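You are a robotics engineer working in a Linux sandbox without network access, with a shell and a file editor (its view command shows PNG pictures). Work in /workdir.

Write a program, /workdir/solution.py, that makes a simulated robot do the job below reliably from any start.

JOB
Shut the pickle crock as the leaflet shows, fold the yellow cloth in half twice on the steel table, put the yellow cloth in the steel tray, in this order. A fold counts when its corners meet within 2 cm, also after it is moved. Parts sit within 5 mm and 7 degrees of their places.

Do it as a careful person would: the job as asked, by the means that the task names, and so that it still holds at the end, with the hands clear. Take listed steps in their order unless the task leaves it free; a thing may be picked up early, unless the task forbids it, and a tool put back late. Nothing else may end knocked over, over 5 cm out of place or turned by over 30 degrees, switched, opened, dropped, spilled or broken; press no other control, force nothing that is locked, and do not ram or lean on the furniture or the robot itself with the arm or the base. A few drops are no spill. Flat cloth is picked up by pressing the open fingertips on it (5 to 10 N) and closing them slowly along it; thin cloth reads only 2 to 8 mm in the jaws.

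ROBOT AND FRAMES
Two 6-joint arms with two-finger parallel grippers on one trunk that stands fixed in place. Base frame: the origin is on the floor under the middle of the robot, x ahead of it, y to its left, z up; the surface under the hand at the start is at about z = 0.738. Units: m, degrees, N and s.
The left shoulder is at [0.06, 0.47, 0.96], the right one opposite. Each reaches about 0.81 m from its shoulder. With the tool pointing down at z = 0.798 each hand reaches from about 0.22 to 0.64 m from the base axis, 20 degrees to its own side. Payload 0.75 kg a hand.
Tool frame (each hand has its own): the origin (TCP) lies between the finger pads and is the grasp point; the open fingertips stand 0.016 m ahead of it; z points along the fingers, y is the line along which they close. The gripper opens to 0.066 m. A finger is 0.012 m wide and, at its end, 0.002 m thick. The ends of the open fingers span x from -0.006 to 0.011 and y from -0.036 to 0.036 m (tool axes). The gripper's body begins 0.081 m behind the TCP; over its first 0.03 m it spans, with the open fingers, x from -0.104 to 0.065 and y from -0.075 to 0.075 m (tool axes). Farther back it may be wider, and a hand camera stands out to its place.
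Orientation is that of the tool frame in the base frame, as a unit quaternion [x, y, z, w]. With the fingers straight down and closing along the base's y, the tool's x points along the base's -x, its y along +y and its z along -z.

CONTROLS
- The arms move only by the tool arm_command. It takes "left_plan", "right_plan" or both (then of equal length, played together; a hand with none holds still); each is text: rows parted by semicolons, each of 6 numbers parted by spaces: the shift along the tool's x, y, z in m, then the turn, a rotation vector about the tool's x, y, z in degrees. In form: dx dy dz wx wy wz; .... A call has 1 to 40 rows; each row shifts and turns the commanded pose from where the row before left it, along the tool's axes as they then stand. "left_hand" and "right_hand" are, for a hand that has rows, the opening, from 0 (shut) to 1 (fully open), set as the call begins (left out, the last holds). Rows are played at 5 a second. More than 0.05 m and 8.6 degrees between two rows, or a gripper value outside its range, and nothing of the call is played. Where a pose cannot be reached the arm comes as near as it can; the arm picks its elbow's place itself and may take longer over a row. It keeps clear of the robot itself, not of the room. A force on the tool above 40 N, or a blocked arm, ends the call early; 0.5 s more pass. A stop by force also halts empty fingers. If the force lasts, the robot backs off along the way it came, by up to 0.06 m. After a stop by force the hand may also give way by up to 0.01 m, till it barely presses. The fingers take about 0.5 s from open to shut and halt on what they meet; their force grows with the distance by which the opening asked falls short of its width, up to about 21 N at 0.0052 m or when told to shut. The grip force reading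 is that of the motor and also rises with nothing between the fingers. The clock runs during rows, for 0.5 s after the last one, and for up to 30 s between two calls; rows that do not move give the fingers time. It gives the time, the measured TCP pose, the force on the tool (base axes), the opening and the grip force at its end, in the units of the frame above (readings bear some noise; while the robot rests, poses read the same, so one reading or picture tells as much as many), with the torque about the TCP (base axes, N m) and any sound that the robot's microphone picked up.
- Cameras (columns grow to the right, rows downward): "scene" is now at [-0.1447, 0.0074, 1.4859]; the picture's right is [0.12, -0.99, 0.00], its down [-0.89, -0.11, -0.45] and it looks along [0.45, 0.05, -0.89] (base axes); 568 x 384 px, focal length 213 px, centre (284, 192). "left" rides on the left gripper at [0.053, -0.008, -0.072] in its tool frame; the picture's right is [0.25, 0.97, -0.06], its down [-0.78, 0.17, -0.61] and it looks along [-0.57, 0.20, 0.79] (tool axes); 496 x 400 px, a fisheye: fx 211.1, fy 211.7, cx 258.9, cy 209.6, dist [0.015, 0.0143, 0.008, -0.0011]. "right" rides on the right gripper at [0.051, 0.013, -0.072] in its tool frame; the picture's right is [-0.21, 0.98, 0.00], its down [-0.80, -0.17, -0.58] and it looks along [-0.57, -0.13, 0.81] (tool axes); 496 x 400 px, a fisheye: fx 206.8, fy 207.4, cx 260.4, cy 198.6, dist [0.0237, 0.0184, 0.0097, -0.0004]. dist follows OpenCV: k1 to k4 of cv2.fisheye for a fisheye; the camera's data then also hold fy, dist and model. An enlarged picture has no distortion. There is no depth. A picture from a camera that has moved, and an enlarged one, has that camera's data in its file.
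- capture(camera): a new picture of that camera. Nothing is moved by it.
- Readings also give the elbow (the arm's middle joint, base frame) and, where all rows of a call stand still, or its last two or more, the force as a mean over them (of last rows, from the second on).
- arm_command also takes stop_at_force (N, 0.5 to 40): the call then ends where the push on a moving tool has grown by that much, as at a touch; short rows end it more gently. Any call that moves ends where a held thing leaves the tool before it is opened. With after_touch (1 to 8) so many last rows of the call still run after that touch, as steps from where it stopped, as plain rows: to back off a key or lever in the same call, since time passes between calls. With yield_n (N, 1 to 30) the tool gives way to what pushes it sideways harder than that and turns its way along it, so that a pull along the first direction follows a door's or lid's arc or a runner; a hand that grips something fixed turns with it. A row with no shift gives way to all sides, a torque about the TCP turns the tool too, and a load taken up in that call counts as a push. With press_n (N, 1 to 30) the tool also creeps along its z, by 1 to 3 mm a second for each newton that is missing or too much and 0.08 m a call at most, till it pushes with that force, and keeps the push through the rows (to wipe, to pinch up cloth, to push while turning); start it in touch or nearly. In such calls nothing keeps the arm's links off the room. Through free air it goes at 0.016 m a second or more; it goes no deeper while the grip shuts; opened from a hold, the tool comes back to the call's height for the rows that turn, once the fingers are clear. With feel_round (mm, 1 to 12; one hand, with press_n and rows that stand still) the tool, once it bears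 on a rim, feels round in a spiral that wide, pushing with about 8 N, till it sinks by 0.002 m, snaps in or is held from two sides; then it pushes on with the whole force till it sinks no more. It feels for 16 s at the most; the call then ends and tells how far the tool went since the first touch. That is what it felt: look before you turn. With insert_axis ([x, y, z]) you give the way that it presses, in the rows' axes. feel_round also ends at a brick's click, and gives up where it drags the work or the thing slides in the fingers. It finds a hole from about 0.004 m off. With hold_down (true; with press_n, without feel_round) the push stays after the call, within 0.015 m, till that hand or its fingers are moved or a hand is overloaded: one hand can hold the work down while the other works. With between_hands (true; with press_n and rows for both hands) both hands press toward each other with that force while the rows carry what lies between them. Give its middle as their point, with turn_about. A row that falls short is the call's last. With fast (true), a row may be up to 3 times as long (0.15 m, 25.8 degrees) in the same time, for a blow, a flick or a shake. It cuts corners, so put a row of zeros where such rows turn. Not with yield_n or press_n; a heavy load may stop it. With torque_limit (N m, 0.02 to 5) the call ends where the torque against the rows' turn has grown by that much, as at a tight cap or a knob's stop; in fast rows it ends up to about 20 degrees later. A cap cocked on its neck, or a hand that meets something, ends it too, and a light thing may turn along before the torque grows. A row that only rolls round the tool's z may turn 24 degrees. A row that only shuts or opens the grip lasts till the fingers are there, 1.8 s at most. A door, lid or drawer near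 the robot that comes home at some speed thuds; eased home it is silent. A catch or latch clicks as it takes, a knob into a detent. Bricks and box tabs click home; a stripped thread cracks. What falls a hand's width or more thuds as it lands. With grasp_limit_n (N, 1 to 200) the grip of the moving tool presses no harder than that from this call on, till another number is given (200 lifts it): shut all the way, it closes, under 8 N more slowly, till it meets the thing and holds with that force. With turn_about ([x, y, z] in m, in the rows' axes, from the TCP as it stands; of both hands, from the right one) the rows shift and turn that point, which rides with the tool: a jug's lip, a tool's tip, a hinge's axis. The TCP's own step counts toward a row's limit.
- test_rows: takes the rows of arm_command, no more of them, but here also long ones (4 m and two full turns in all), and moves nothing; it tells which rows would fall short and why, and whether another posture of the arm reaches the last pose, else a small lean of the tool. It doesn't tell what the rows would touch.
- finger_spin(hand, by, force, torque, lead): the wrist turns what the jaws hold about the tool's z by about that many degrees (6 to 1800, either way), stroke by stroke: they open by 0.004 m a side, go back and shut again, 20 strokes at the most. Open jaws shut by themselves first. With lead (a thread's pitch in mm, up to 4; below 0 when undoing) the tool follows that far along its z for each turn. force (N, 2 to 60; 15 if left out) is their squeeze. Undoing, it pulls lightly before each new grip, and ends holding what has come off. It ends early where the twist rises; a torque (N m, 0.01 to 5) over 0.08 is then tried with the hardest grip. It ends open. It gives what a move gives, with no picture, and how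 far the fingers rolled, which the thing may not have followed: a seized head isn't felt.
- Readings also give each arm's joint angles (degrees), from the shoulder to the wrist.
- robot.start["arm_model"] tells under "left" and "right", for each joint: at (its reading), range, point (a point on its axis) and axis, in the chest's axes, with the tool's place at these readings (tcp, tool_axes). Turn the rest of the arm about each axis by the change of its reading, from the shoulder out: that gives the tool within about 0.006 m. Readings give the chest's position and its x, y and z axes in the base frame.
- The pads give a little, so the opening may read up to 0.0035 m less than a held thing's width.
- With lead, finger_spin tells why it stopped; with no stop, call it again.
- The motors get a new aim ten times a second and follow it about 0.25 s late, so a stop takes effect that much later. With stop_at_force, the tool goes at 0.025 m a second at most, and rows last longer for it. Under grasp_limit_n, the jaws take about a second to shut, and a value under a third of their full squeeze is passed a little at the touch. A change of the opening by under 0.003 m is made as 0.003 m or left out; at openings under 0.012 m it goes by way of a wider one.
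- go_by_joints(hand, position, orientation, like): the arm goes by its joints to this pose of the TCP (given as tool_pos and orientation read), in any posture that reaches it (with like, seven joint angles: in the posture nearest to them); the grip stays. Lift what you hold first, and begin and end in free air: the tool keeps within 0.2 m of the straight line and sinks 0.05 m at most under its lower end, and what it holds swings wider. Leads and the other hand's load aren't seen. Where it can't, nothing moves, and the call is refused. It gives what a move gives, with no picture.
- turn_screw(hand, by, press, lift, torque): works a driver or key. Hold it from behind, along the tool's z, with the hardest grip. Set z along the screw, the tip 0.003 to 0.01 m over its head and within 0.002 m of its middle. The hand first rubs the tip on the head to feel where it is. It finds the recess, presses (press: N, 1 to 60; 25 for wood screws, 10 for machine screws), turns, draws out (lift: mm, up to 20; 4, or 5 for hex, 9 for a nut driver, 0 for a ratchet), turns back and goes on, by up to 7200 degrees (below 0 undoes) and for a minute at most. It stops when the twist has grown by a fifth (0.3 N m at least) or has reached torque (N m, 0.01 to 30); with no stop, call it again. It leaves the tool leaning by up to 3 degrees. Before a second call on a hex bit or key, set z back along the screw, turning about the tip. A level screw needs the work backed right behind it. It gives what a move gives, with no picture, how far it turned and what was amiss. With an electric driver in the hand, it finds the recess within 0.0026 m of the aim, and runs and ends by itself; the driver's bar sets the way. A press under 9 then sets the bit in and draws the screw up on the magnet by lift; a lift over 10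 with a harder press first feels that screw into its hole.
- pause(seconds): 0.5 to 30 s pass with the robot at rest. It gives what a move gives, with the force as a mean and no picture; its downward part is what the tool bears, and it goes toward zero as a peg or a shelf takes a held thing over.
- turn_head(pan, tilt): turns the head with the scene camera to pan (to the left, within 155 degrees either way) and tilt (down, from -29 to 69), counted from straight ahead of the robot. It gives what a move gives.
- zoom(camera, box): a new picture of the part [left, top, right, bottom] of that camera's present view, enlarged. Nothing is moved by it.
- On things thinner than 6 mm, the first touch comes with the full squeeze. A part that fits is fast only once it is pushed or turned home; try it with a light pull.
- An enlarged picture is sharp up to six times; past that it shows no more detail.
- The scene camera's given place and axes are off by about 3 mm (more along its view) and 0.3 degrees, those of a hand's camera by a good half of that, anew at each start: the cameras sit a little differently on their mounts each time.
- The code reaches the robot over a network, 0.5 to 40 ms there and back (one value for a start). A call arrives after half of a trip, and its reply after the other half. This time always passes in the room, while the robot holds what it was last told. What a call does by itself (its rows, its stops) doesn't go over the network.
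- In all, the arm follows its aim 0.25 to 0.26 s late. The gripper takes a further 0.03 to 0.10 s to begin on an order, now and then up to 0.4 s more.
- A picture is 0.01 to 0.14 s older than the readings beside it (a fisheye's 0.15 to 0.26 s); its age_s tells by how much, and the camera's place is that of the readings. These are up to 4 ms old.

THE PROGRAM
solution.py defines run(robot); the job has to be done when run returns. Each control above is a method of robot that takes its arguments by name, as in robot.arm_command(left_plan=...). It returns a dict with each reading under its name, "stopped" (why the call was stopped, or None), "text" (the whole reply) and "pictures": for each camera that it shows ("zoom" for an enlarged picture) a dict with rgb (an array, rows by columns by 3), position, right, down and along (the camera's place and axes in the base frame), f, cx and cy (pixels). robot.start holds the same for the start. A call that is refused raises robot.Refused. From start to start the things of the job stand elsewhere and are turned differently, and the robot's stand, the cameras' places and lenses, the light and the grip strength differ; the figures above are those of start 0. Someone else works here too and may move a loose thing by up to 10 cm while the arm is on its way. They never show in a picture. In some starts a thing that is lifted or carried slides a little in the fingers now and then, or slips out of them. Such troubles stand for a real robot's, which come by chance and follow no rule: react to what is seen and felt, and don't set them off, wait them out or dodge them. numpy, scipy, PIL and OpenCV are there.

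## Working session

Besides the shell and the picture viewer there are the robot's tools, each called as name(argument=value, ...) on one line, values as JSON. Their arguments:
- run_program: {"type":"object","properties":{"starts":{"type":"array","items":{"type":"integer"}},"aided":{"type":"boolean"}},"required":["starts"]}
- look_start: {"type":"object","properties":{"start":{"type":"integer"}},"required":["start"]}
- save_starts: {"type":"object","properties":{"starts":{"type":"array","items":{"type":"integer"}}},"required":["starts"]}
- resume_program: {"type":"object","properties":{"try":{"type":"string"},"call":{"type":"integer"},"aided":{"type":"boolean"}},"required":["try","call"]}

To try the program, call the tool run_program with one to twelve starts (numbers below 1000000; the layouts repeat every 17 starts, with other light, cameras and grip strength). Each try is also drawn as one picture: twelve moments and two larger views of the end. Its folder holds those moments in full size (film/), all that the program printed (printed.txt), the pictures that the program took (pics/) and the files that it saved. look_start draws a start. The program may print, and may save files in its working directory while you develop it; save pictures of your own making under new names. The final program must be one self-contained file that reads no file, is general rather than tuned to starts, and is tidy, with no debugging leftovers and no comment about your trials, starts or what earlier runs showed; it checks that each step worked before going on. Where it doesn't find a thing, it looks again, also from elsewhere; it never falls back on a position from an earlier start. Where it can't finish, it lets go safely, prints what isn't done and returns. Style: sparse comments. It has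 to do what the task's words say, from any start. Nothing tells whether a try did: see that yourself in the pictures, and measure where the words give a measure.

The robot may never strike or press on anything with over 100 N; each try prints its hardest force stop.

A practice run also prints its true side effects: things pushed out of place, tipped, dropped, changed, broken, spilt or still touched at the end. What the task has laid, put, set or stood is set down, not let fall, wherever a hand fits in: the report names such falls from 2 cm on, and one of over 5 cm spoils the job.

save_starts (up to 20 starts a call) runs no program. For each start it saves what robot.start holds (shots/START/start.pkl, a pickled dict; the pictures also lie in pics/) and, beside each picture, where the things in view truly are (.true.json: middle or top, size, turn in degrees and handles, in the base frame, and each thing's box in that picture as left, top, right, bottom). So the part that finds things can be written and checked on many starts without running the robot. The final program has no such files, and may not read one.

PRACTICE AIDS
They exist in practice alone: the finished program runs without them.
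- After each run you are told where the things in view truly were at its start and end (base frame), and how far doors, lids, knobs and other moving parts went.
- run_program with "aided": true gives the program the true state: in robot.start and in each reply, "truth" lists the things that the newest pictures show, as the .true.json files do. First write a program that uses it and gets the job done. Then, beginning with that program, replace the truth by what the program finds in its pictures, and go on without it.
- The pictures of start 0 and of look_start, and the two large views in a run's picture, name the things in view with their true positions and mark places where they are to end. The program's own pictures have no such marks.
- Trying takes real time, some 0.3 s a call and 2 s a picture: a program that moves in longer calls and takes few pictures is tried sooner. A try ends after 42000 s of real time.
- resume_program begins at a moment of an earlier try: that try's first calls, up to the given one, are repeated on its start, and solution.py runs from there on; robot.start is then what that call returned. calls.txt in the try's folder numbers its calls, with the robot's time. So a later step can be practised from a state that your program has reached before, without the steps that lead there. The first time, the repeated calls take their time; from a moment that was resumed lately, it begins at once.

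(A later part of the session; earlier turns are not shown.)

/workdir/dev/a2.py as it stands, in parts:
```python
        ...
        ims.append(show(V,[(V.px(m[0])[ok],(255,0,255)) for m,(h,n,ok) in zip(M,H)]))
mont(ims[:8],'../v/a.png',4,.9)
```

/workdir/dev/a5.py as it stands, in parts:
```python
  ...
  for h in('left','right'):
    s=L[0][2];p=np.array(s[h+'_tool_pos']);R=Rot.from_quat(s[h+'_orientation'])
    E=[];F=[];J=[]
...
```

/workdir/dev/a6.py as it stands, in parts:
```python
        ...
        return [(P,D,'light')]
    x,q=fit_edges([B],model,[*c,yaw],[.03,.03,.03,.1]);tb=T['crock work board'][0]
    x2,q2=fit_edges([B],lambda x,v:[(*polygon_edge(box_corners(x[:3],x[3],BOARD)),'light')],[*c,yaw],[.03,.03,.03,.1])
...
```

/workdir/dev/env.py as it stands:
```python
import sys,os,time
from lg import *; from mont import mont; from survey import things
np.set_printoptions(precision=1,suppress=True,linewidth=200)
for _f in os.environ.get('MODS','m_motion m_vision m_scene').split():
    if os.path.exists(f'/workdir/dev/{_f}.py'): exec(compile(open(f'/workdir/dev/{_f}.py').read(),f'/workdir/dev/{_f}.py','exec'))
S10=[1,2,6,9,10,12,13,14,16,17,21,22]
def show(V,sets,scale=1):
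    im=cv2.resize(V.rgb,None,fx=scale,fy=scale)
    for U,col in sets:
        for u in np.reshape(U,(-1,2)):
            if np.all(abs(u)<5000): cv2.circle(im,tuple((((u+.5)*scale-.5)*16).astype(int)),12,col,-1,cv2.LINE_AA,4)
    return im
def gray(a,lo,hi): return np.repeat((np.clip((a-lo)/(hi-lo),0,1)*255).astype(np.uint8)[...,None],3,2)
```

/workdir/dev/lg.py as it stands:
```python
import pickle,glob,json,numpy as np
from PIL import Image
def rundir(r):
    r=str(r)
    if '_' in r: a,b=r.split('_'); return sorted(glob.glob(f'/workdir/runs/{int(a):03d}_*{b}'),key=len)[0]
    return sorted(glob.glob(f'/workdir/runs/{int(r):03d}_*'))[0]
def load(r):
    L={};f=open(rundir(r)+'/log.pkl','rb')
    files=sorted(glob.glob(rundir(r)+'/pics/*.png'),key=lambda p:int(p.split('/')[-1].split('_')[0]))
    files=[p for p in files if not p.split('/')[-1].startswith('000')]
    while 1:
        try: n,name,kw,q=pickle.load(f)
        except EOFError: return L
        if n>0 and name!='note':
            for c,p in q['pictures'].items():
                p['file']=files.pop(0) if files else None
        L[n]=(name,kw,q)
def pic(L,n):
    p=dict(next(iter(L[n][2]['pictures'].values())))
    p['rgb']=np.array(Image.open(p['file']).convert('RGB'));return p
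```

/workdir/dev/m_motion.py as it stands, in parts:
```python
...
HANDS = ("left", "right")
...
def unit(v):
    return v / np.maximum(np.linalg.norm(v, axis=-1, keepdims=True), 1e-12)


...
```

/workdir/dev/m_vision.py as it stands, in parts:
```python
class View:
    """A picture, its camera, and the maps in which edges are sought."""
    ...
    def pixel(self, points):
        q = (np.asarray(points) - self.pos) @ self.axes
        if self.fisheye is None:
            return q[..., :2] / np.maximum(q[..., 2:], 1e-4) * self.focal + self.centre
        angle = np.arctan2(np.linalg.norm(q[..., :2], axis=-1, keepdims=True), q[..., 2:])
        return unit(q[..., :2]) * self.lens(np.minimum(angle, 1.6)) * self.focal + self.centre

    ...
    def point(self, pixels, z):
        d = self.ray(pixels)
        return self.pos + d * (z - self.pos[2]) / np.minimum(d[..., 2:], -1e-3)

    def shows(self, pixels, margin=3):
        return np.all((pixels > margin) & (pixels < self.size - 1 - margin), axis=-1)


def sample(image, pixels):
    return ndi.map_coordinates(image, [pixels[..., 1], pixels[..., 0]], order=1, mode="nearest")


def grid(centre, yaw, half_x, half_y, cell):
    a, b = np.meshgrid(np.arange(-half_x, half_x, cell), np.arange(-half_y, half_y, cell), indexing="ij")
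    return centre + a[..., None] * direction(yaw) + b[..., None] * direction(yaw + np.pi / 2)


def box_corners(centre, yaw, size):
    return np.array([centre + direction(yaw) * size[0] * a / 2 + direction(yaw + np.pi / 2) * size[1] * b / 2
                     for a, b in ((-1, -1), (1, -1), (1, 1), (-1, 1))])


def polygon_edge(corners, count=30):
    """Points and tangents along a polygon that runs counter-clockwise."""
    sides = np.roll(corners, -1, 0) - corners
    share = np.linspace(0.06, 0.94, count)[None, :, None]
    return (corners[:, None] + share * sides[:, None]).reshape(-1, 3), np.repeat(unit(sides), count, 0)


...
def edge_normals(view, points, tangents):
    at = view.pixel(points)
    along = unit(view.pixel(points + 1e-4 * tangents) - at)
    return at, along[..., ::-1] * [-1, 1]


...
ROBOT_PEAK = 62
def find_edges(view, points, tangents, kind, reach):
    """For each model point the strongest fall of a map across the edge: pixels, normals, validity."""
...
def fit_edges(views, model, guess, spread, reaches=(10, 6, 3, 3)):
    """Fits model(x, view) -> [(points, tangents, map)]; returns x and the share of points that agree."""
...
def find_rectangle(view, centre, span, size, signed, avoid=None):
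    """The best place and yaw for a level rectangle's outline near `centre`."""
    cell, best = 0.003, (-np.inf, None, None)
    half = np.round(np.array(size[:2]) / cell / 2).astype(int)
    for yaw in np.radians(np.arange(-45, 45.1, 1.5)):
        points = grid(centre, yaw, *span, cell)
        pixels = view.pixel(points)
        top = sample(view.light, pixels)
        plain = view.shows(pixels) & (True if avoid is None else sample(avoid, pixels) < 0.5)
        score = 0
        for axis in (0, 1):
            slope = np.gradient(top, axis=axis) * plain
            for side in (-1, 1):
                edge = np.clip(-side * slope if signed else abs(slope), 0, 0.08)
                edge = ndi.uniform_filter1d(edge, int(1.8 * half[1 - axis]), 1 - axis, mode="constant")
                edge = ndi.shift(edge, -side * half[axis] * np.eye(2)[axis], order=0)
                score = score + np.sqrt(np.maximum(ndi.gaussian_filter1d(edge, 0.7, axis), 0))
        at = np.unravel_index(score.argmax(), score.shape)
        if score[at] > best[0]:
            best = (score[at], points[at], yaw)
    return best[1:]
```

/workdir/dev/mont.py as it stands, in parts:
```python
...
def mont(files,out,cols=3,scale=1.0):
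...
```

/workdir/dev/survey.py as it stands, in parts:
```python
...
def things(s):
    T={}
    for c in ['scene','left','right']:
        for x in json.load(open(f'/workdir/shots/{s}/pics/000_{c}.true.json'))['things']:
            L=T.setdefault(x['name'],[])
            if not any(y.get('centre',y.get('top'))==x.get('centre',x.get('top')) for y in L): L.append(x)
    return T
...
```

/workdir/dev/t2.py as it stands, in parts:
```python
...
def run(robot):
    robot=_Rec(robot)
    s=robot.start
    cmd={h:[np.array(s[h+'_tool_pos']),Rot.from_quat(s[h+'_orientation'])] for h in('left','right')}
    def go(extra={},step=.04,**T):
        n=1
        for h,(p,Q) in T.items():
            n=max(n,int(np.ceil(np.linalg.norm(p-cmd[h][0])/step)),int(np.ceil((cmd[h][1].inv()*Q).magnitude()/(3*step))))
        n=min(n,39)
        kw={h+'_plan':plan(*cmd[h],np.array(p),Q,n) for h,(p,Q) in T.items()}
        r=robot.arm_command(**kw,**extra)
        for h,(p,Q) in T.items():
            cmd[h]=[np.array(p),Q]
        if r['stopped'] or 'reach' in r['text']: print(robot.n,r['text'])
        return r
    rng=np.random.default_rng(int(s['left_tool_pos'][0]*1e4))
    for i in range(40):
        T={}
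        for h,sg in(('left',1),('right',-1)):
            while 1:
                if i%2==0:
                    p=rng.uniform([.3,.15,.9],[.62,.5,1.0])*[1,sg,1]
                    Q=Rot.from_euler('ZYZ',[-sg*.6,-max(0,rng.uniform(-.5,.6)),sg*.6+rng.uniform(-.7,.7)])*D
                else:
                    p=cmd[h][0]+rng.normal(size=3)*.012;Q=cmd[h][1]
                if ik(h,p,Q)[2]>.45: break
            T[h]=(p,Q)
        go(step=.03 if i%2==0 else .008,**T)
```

```bash
cd /workdir/dev; sed -i 's/edge = np.clip(-side \* slope if signed else abs(slope), 0, 0.08)/edge = np.clip(-side * slope, -0.03, 0.03) if signed else np.minimum(abs(slope), 0.08)/' m_vision.py
cat >> m_vision.py <<'EOF'


def cloth_mask(view, grey, z):
    """The largest yellow patch; `grey` is how yellow the bare table reads."""
    coloured = (view.yellow > grey + 0.3) & (view.peak > ROBOT_PEAK)
    core = ndi.binary_opening(coloured & (view.ruddy < 0.36), iterations=2)
    labels, count = ndi.label(core)
    if not count:
        return core
    core = labels == 1 + np.bincount(labels.ravel())[1:].argmax()
    alike = coloured & (view.ruddy < np.median(view.ruddy[core]) + 0.17)
    return ndi.binary_fill_holes(ndi.binary_propagation(core, mask=alike | core))


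def cloth_edge(view, mask, z):
    """The cloth's rim on the table as points and tangents, without where the robot hides it."""
    contours = cv2.findContours(mask.astype(np.uint8), cv2.RETR_EXTERNAL, cv2.CHAIN_APPROX_NONE)[0]
    rim = ndi.gaussian_filter1d(max(contours, key=len)[:, 0].astype(float), 1.5, axis=0, mode="wrap")
    points = view.point(rim, z)
    tangents = unit(np.roll(points, -3, 0) - np.roll(points, 3, 0))
    hit, _, good = find_edges(view, points, tangents, "yellow", 3)
    return view.point(hit, z)[good], tangents[good]
EOF
cat > a7.py <<'EOF'
from env import *
BOARD=(.33,.21,.008);TRAY=(.275,.21,.022)
OUT={};ims=[]
for s in S10:
    L=load(f'10_{s}');T=things(s);W=View(pic(L,4));B=View(pic(L,5));C=View(pic(L,6))
    g=W.pixel(grid(np.array([.5,0,.74]),0,.3,.5,.01));grey=np.median(sample(W.warm,g));gy=np.median(sample(W.yellow,g))
    avoid=ndi.maximum_filter((W.warm>grey+.3).astype(np.float32),5)
    c,yaw=find_rectangle(W,np.array([.5,0,.748]),(.45,.7),BOARD,True,avoid)
    x,q=fit_edges([B],lambda x,v:[(*polygon_edge(box_corners(x[:3],x[3],BOARD)),'light')],[*c,yaw],[.03,.03,.03,.1])
    m=cloth_mask(C,gy,0);P,D=cloth_edge(C,m,x[2]-.006)
    print(s,(x[:3]-T['crock work board'][0]['centre'])*1000,q,'ruddy',np.percentile(C.ruddy[m],[1,50,99])*100,'yel',np.percentile(C.yellow[m]-gy,[1,50,99])*100)
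    M=[(*polygon_edge(box_corners(x[:3],x[3],BOARD)),'light'),(P[::6],D[::6],'yellow')]
    for h in HANDS:
      prev=None
      for n,(name,kw,q) in L.items():
        if 'left_tool_pos' in q: last=q
        if name=='capture' and kw['camera']==h:
            V=View(pic(L,n));R0,p0=V.axes.copy(),V.pos.copy();tcp=np.array(last[h+'_tool_pos'])
            def model(x,v):
                E=Rot.from_rotvec(x[3:]).as_matrix();v.axes=E@R0;v.pos=tcp+x[:3]+E@(p0-tcp);return M
            if prev is None:
                best=(-9,None);A=np.radians(np.arange(-8,8.1,2))
                for w in np.stack(np.meshgrid(A,A,A),-1).reshape(-1,3):
                    sc=0
                    for p,d,k in model(np.r_[0,0,0,w],V):
                        at,nn=edge_normals(V,p,d);f=getattr(V,k)
                        sc+=(np.clip(sample(f,at-5*nn)-sample(f,at+5*nn),0,.3)*(sample(V.peak,at+5*nn)>62)*V.shows(at)).sum()
                    if sc>best[0]: best=(sc,w)
                prev=np.r_[0,0,0,best[1]]
            y,qq=fit_edges([V],model,prev,[.003]*3+[.02]*3,(14,8,5,3,3))
            if n<13: prev=y
            OUT.setdefault((s,h),[]).append((tcp,last[h+'_orientation'],y,qq))
            if s in (9,12,21): print('  ',h[0],n,y[:3]*1000,np.degrees(y[3:]),'%.2f'%qq)
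            if n<13: model(y,V);ims.append(show(V,[(V.pixel(m[0]),(255,0,255)) for m in M]))
pickle.dump(OUT,open('cal.pkl','wb'));mont(ims,'../v/a.png',6,.6)
EOF
time python3 a7.py
```

```text
1 [ 1.1 -9.2  7. ] 0.8583333333333333 ruddy [21.2 24.2 27.8] yel [40.4 65.7 74. ]
2 [-3.9 -2.   5.5] 0.6833333333333333 ruddy [32.1 34.2 37.1] yel [37.5 55.  61.6]
6 [-2.8 -2.  -2.4] 0.6916666666666667 ruddy [18.8 24.5 28.3] yel [ 44.1  87.9 103.9]
9 [ 0.4 -5.8  1.5] 0.8 ruddy [23.1 24.7 27.1] yel [41.4 62.3 69.4]
   l 11 [-2.1 -1.1 -0.5] [-2.   1.1  3. ] 0.59
   l 14 [-1.5 -2.5 -0.1] [-1.1  1.6  3.8] 0.61
   l 17 [1.8 2.4 1.2] [-2.6  1.5  2.4] 0.24
   l 20 [-3.4  4.1  3.2] [-2.5  0.6  4. ] 0.24
   l 23 [ 0.3 -4.  -1.2] [-2.3  0.7  3.3] 0.28
   l 26 [-0.5 -5.3  0.1] [-1.   1.6  4.3] 0.28
   l 29 [ 0.4 -1.4 -1.6] [-1.6  1.3  4. ] 0.43
   r 12 [ 4.8 -4.9  2.9] [-2.3 -0.6  0.9] 0.40
   r 15 [ 2.5 -6.1 -1.3] [-1.6 -0.9  1.6] 0.55
   r 18 [ 4.7 -4.6 -2.9] [-2.6 -0.9  0.5] 0.30
   r 21 [ 2.  -4.6  0.7] [-3.3 -1.4  1.6] 0.18
   r 24 [ 5.9 -7.3 -2.1] [-2.8 -0.5  1.5] 0.21
   r 27 [ 6.7 -5.6 -2.7] [-2.  -0.5  2.1] 0.41
   r 30 [  6.3 -10.1  -2.4] [-1.6  0.5  2. ] 0.40
10 [5.7 0.8 5.1] 0.775 ruddy [14.2 16.5 18.8] yel [45.5 79.9 88.5]
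12 [-2.9  1.9 -0.8] 0.8 ruddy [30.4 31.8 35.5] yel [41.7 67.9 75.1]
   l 11 [-1.7  4.  -0.1] [-4.4  1.7  0.8] 0.50
   l 14 [-1.4  2.2 -0.6] [-3.6  2.6  1.6] 0.58
   l 17 [5.4 5.6 3. ] [-4.9  2.  -0.5] 0.54
   l 20 [ 4.3 11.6 -4.6] [-4.3  0.9  1.6] 0.27
   l 23 [-7.4  5.9 -2.8] [-4.8 -0.3  1.7] 0.34
   l 26 [-3.5  1.  -0.6] [-3.6  2.1  2.6] 0.53
   l 29 [2.2 2.8 0.2] [-3.5  2.   2.5] 0.39
   r 12 [ 1.4 -1.3  0.1] [-3.2  0.   2.2] 0.32
   r 15 [ 4.2 -4.9 -6.3] [-2.9 -0.4  2.9] 0.46
   r 18 [-1.4 -2.3 -2.2] [-4.8  1.7  1.7] 0.19
   r 21 [ 2.1 -0.4 -0.8] [-3.7 -0.2  2.7] 0.19
   r 24 [ 2.6 -3.9 -0. ] [-2.7 -1.8  0.5] 0.11
   r 27 [ 6.9 -3.7 -3.3] [-3.6  0.4  3. ] 0.17
   r 30 [ 4.1 -4.6 -6.8] [-2.5  0.1  3.4] 0.61
13 [-1.9 -0.3  1.1] 0.5416666666666666 ruddy [-3.7 -0.7  1.7] yel [47.4 81.6 90.3]
14 [-14.1   5.3   1.6] 0.5333333333333333 ruddy [19.5 21.  24.7] yel [44.8 76.5 82.2]
16 [ 1.4 -0.2  1.6] 0.7416666666666667 ruddy [11.3 13.7 16. ] yel [ 48.3  90.2 103.1]
17 [ 1.9 -5.6  6.3] 0.7583333333333333 ruddy [ 3.9 23.7 33.7] yel [42.8 79.  88.4]
21 [-2.7  3.4  9.3] 0.7666666666666667 ruddy [10.9 12.6 14.4] yel [ 49.6 105.3 123.8]
   l 11 [-10.8   6.7   6.3] [-2.3  0.1 -1.6] 0.75
   l 14 [-5.3  6.6  3.5] [-1.8  1.1 -0.9] 0.72
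   l 17 [-4.8  5.8  7.7] [-2.1  0.7 -1.8] 0.56
   l 20 [-6.7  8.6 10.3] [-0.5 -0.1 -0.1] 0.34
   l 23 [-10.5   3.8   5. ] [-2.  -0.4 -0.8] 0.43
   l 26 [-6.6  4.5  4.1] [-1.5  0.9 -0.3] 0.63
   l 29 [-2.5  7.5  6.1] [-1.7  0.7 -0.4] 0.55
   r 12 [ 2.3 -3.1  3.8] [-2.2  1.   0.3] 0.54
   r 15 [ 4.7 -2.8  0.2] [-2.5  0.4  0.6] 0.68
   r 18 [ 0.2 -7.1  3.6] [-2.4  1.7 -0.4] 0.32
   r 21 [3.7 1.  1.8] [-2.   1.5  0.9] 0.22
   r 24 [ 3.1 -1.9  4.1] [-1.8  2.   0.6] 0.18
   r 27 [ 5.1 -3.2  4.7] [-2.9  1.3  0.8] 0.33
   r 30 [ 3.7 -0.3  5.9] [-2.5  2.   1.1] 0.70
22 [-42.8  -4.4   4.1] 0.45 ruddy [ 8.8 12.8 15.2] yel [41.6 63.7 70.9]
real	0m30.873s
user	0m30.690s
sys	0m0.376s
```

View /workdir/v/a.png

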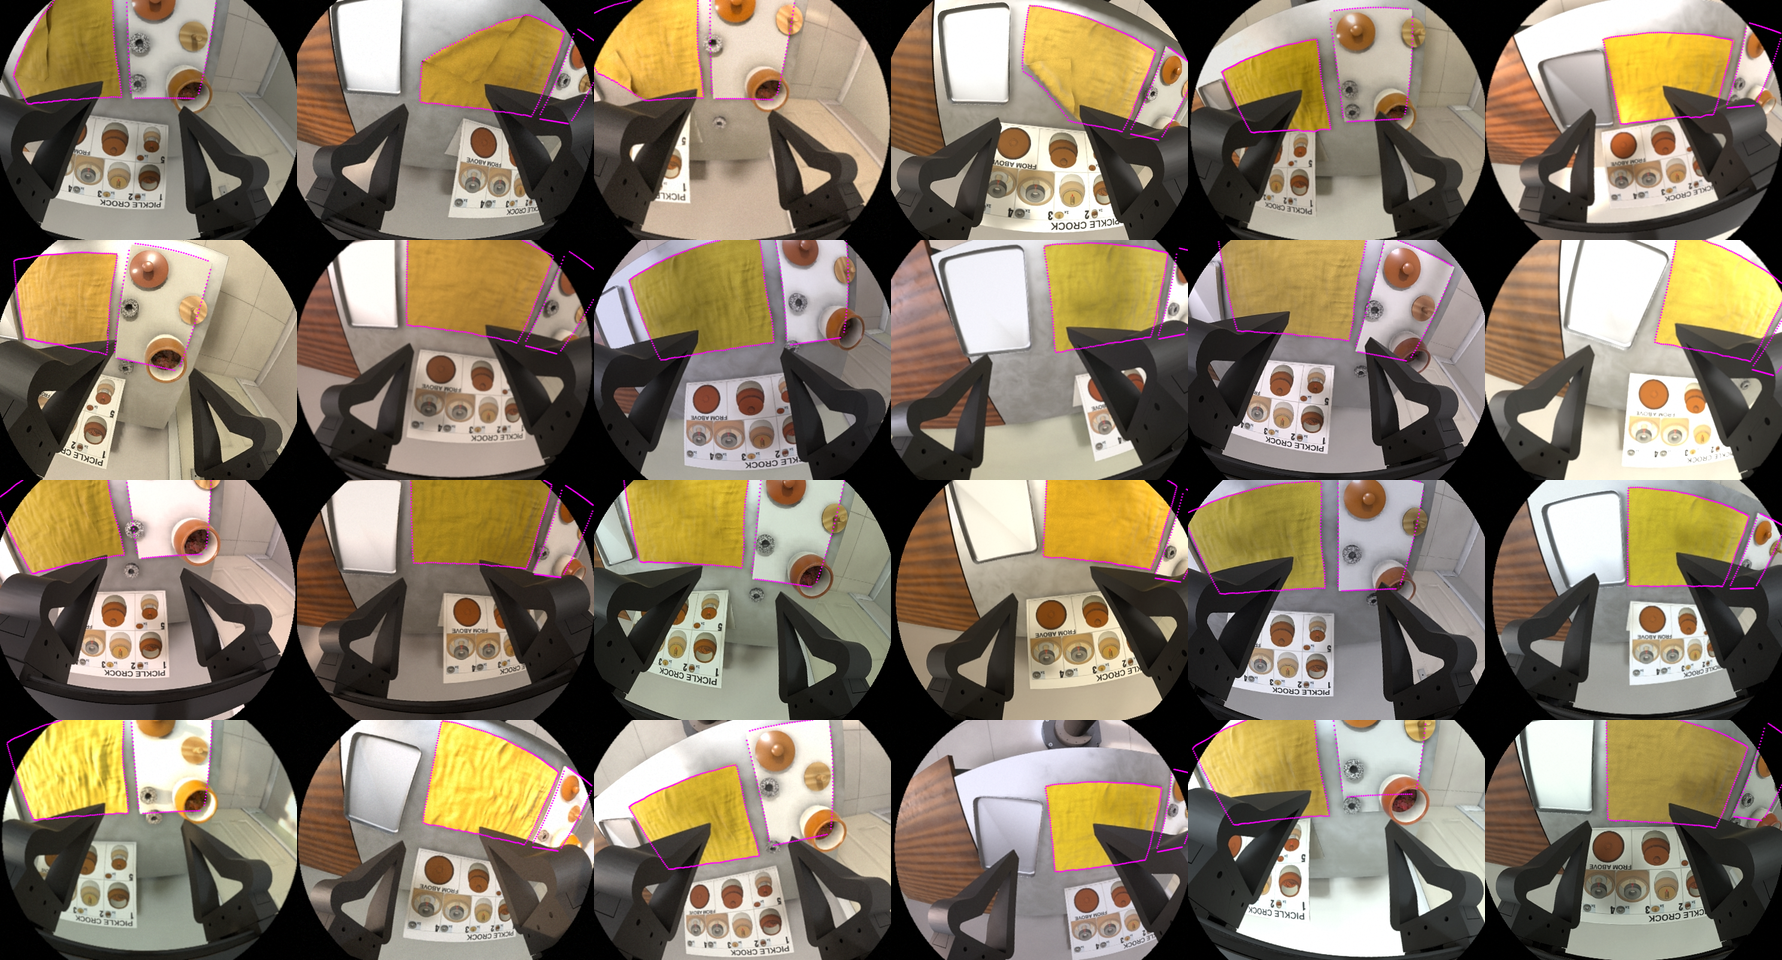

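```bash
cd /workdir; ls; ls dev; wc -l dev/*.py; cat dev/m_motion.py
```

```text
dev
pics
runs
shots
solution.py
start0
v
a1.py
a2.py
a3.py
a4.py
a5.py
a6.py
a7.py
base.py
cal.pkl
env.py
ids.py
kin.py
lg.py
m_motion.py
m_vision.py
mont.py
rec.py
show.py
survey.py
t1.py
t2.py
t3.py
t4.py
t5.py
   10 dev/a1.py
   39 dev/a2.py
   21 dev/a3.py
   24 dev/a4.py
   17 dev/a5.py
   19 dev/a6.py
   35 dev/a7.py
   72 dev/base.py
   13 dev/env.py
    4 dev/ids.py
   13 dev/kin.py
   20 dev/lg.py
  152 dev/m_motion.py
  171 dev/m_vision.py
   14 dev/mont.py
   19 dev/rec.py
   10 dev/show.py
   14 dev/survey.py
   46 dev/t1.py
   38 dev/t2.py
   26 dev/t3.py
   22 dev/t4.py
   18 dev/t5.py
  817 total
import cv2
import numpy as np
from scipy import ndimage as ndi
from scipy.optimize import least_squares
from scipy.spatial.transform import Rotation as Rot

UP = np.array([0.0, 0.0, 1.0])
DOWN = Rot.from_quat([0, 1, 0, 0])
HANDS = ("left", "right")

# Arm and gripper (m, rad)
UPPER_ARM, FOREARM, HAND_LENGTH = 0.30588, 0.3, 0.19975
TIP = 0.016
FULL_OPENING = 0.066
JOINT_PLAY = np.radians([0.25, 0.55, 0.45, 0.1, 0.12, 0.25])


def unit(v):
    return v / np.maximum(np.linalg.norm(v, axis=-1, keepdims=True), 1e-12)


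def at_height(p, z):
    return np.array([p[0], p[1], z])


def heading(v):
    return np.arctan2(v[1], v[0])


def direction(angle):
    return np.array([np.cos(angle), np.sin(angle), 0.0])


def wrap(angle, period=2 * np.pi):
    return (angle + period / 2) % period - period / 2


def attitude(yaw, lean=0.0):
    """Fingers down, closing across the heading `yaw`, their tips swung along it by `lean`."""
    return Rot.from_euler("ZY", [yaw, -lean]) * DOWN


class Arm:
    """One arm: its readings, its commanded pose and its kinematics."""

    def __init__(self, name, start):
        self.name = name
        self.side = 1 if name == "left" else -1
        self.shoulder = np.add(start["chest position"], start["arm_model"][name]["point"][1])
        self.read(start)
        self.aim = (self.pos, self.rot)
        self.play = np.zeros(6)

    def read(self, reply):
        self.pos = np.array(reply[self.name + "_tool_pos"], float)
        self.rot = Rot.from_quat(reply[self.name + "_orientation"])
        self.force = np.array(reply[self.name + "_wrist_force"], float)
        self.width = reply[self.name + "_gripper_width"]

    def joints(self, pos, rot):
        w = pos - HAND_LENGTH * rot.apply(UP) - self.shoulder
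        d = min(np.linalg.norm(w), UPPER_ARM + FOREARM - 1e-6)
        slope = np.arctan2(np.hypot(w[0], w[1]), w[2])
        a = np.arccos((UPPER_ARM ** 2 + d * d - FOREARM ** 2) / (2 * UPPER_ARM * d))
        b = np.arccos((FOREARM ** 2 + d * d - UPPER_ARM ** 2) / (2 * FOREARM * d))
        wrist = Rot.from_euler("ZY", [heading(w), slope + b]).inv() * rot
        return np.array([heading(w), slope - a, a + b, *wrist.as_euler("ZYZ")])

    def pose(self, q):
        upper, fore = Rot.from_euler("ZY", q[:2]), Rot.from_euler("ZY", [q[0], q[1] + q[2]])
        rot = fore * Rot.from_euler("ZYZ", q[3:])
        return self.shoulder + UPPER_ARM * upper.apply(UP) + FOREARM * fore.apply(UP) + HAND_LENGTH * rot.apply(UP), rot

    def reaches(self, pos, rot, spare=0.012):
        out = unit(pos - HAND_LENGTH * rot.apply(UP) - self.shoulder)
        q = np.degrees(self.joints(pos + spare * out, rot))
        return q[1] < 80.5 and q[2] > 3 and q[4] < 122

    def bearing(self, pos):
        return heading(pos[:2] - self.shoulder[:2])

    def least_lean(self, pos, yaw, spare=0.012):
        for lean in np.radians(np.arange(0, 61, 2)):
            if self.reaches(pos, attitude(yaw, lean), spare):
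                return lean
        return None


class Body:
    """Moves the arms through poses given in the base frame."""

    def __init__(self, robot):
        self.robot = robot
        self.arm = {h: Arm(h, robot.start) for h in HANDS}
        self.reply = robot.start

    def send(self, rows, **options):
        """Plays up to 40 commanded poses a hand; returns whether all of them were played."""
        plans = {}
        for h, poses in rows.items():
            arm, text = self.arm[h], []
            for pos, rot in poses:
                back = arm.aim[1].inv()
                step = [*back.apply(pos - arm.aim[0]), *(back * rot).as_rotvec(degrees=True)]
                text.append(" ".join(f"{v:.6f}" for v in step))
                turn = wrap(arm.joints(pos, rot) - arm.joints(*arm.aim))
                arm.play = np.clip(arm.play + turn, -JOINT_PLAY, JOINT_PLAY)
                arm.aim = (pos, rot)
            plans[h + "_plan"] = ";".join(text)
        self.reply = self.robot.arm_command(**plans, **options)
        whole = not self.reply["stopped"] and "out of reach" not in self.reply["text"]
        for arm in self.arm.values():
            arm.read(self.reply)
        return whole

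    def move(self, paths, speed=0.18, rest=0, **options):
        """Takes each hand through its list of poses; the lists are equally long and run in step."""
        step = min(0.045, speed / 5)
        turn = min(0.14, 5 * step)
        rows = {h: [] for h in paths}
        last = {h: self.arm[h].aim for h in paths}
        for goals in zip(*paths.values()):
            legs = {h: (pos - last[h][0], (last[h][1].inv() * rot).as_rotvec()) for h, (pos, rot) in zip(paths, goals)}
            n = int(np.ceil(max(max(np.linalg.norm(d) / step, np.linalg.norm(w) / turn, 1) for d, w in legs.values())))
            for h, (d, w) in legs.items():
                rows[h] += [(last[h][0] + d * k / n, last[h][1] * Rot.from_rotvec(w * k / n)) for k in range(1, n + 1)]
                last[h] = rows[h][-1]
        rows = {h: r + [r[-1]] * rest for h, r in rows.items()}
        count = len(next(iter(rows.values())))
        return all(self.send({h: r[i:i + 40] for h, r in rows.items()}, **options) for i in range(0, count, 40))

    def stay(self, hands, rows=1, opening=None, **options):
        if opening is not None:
            options.update({h + "_hand": float(np.clip(opening / FULL_OPENING, 0, 1)) for h in hands})
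        return self.send({h: [self.arm[h].aim] * rows for h in hands}, **options)

    def settle(self, goals, within=0.001, tries=4):
        """Works the readings up to the goals against the joints' friction."""
        for _ in range(tries):
            rows = {}
            for h, (pos, rot) in goals.items():
                arm = self.arm[h]
                if np.linalg.norm(pos - arm.pos) < within:
                    continue
                now = arm.joints(arm.pos, arm.rot)
                miss = wrap(arm.joints(pos, rot) - now)
                slack = np.where(abs(miss) > 0.0008, np.sign(miss) * JOINT_PLAY - arm.play, 0)
                to_pos, to_rot = arm.pose(now + miss + 0.8 * slack)
                rows[h] = [(arm.aim[0] + to_pos - arm.pos, to_rot * arm.rot.inv() * arm.aim[1])]
            if not rows:
                break
            self.move(rows, rest=1)
```

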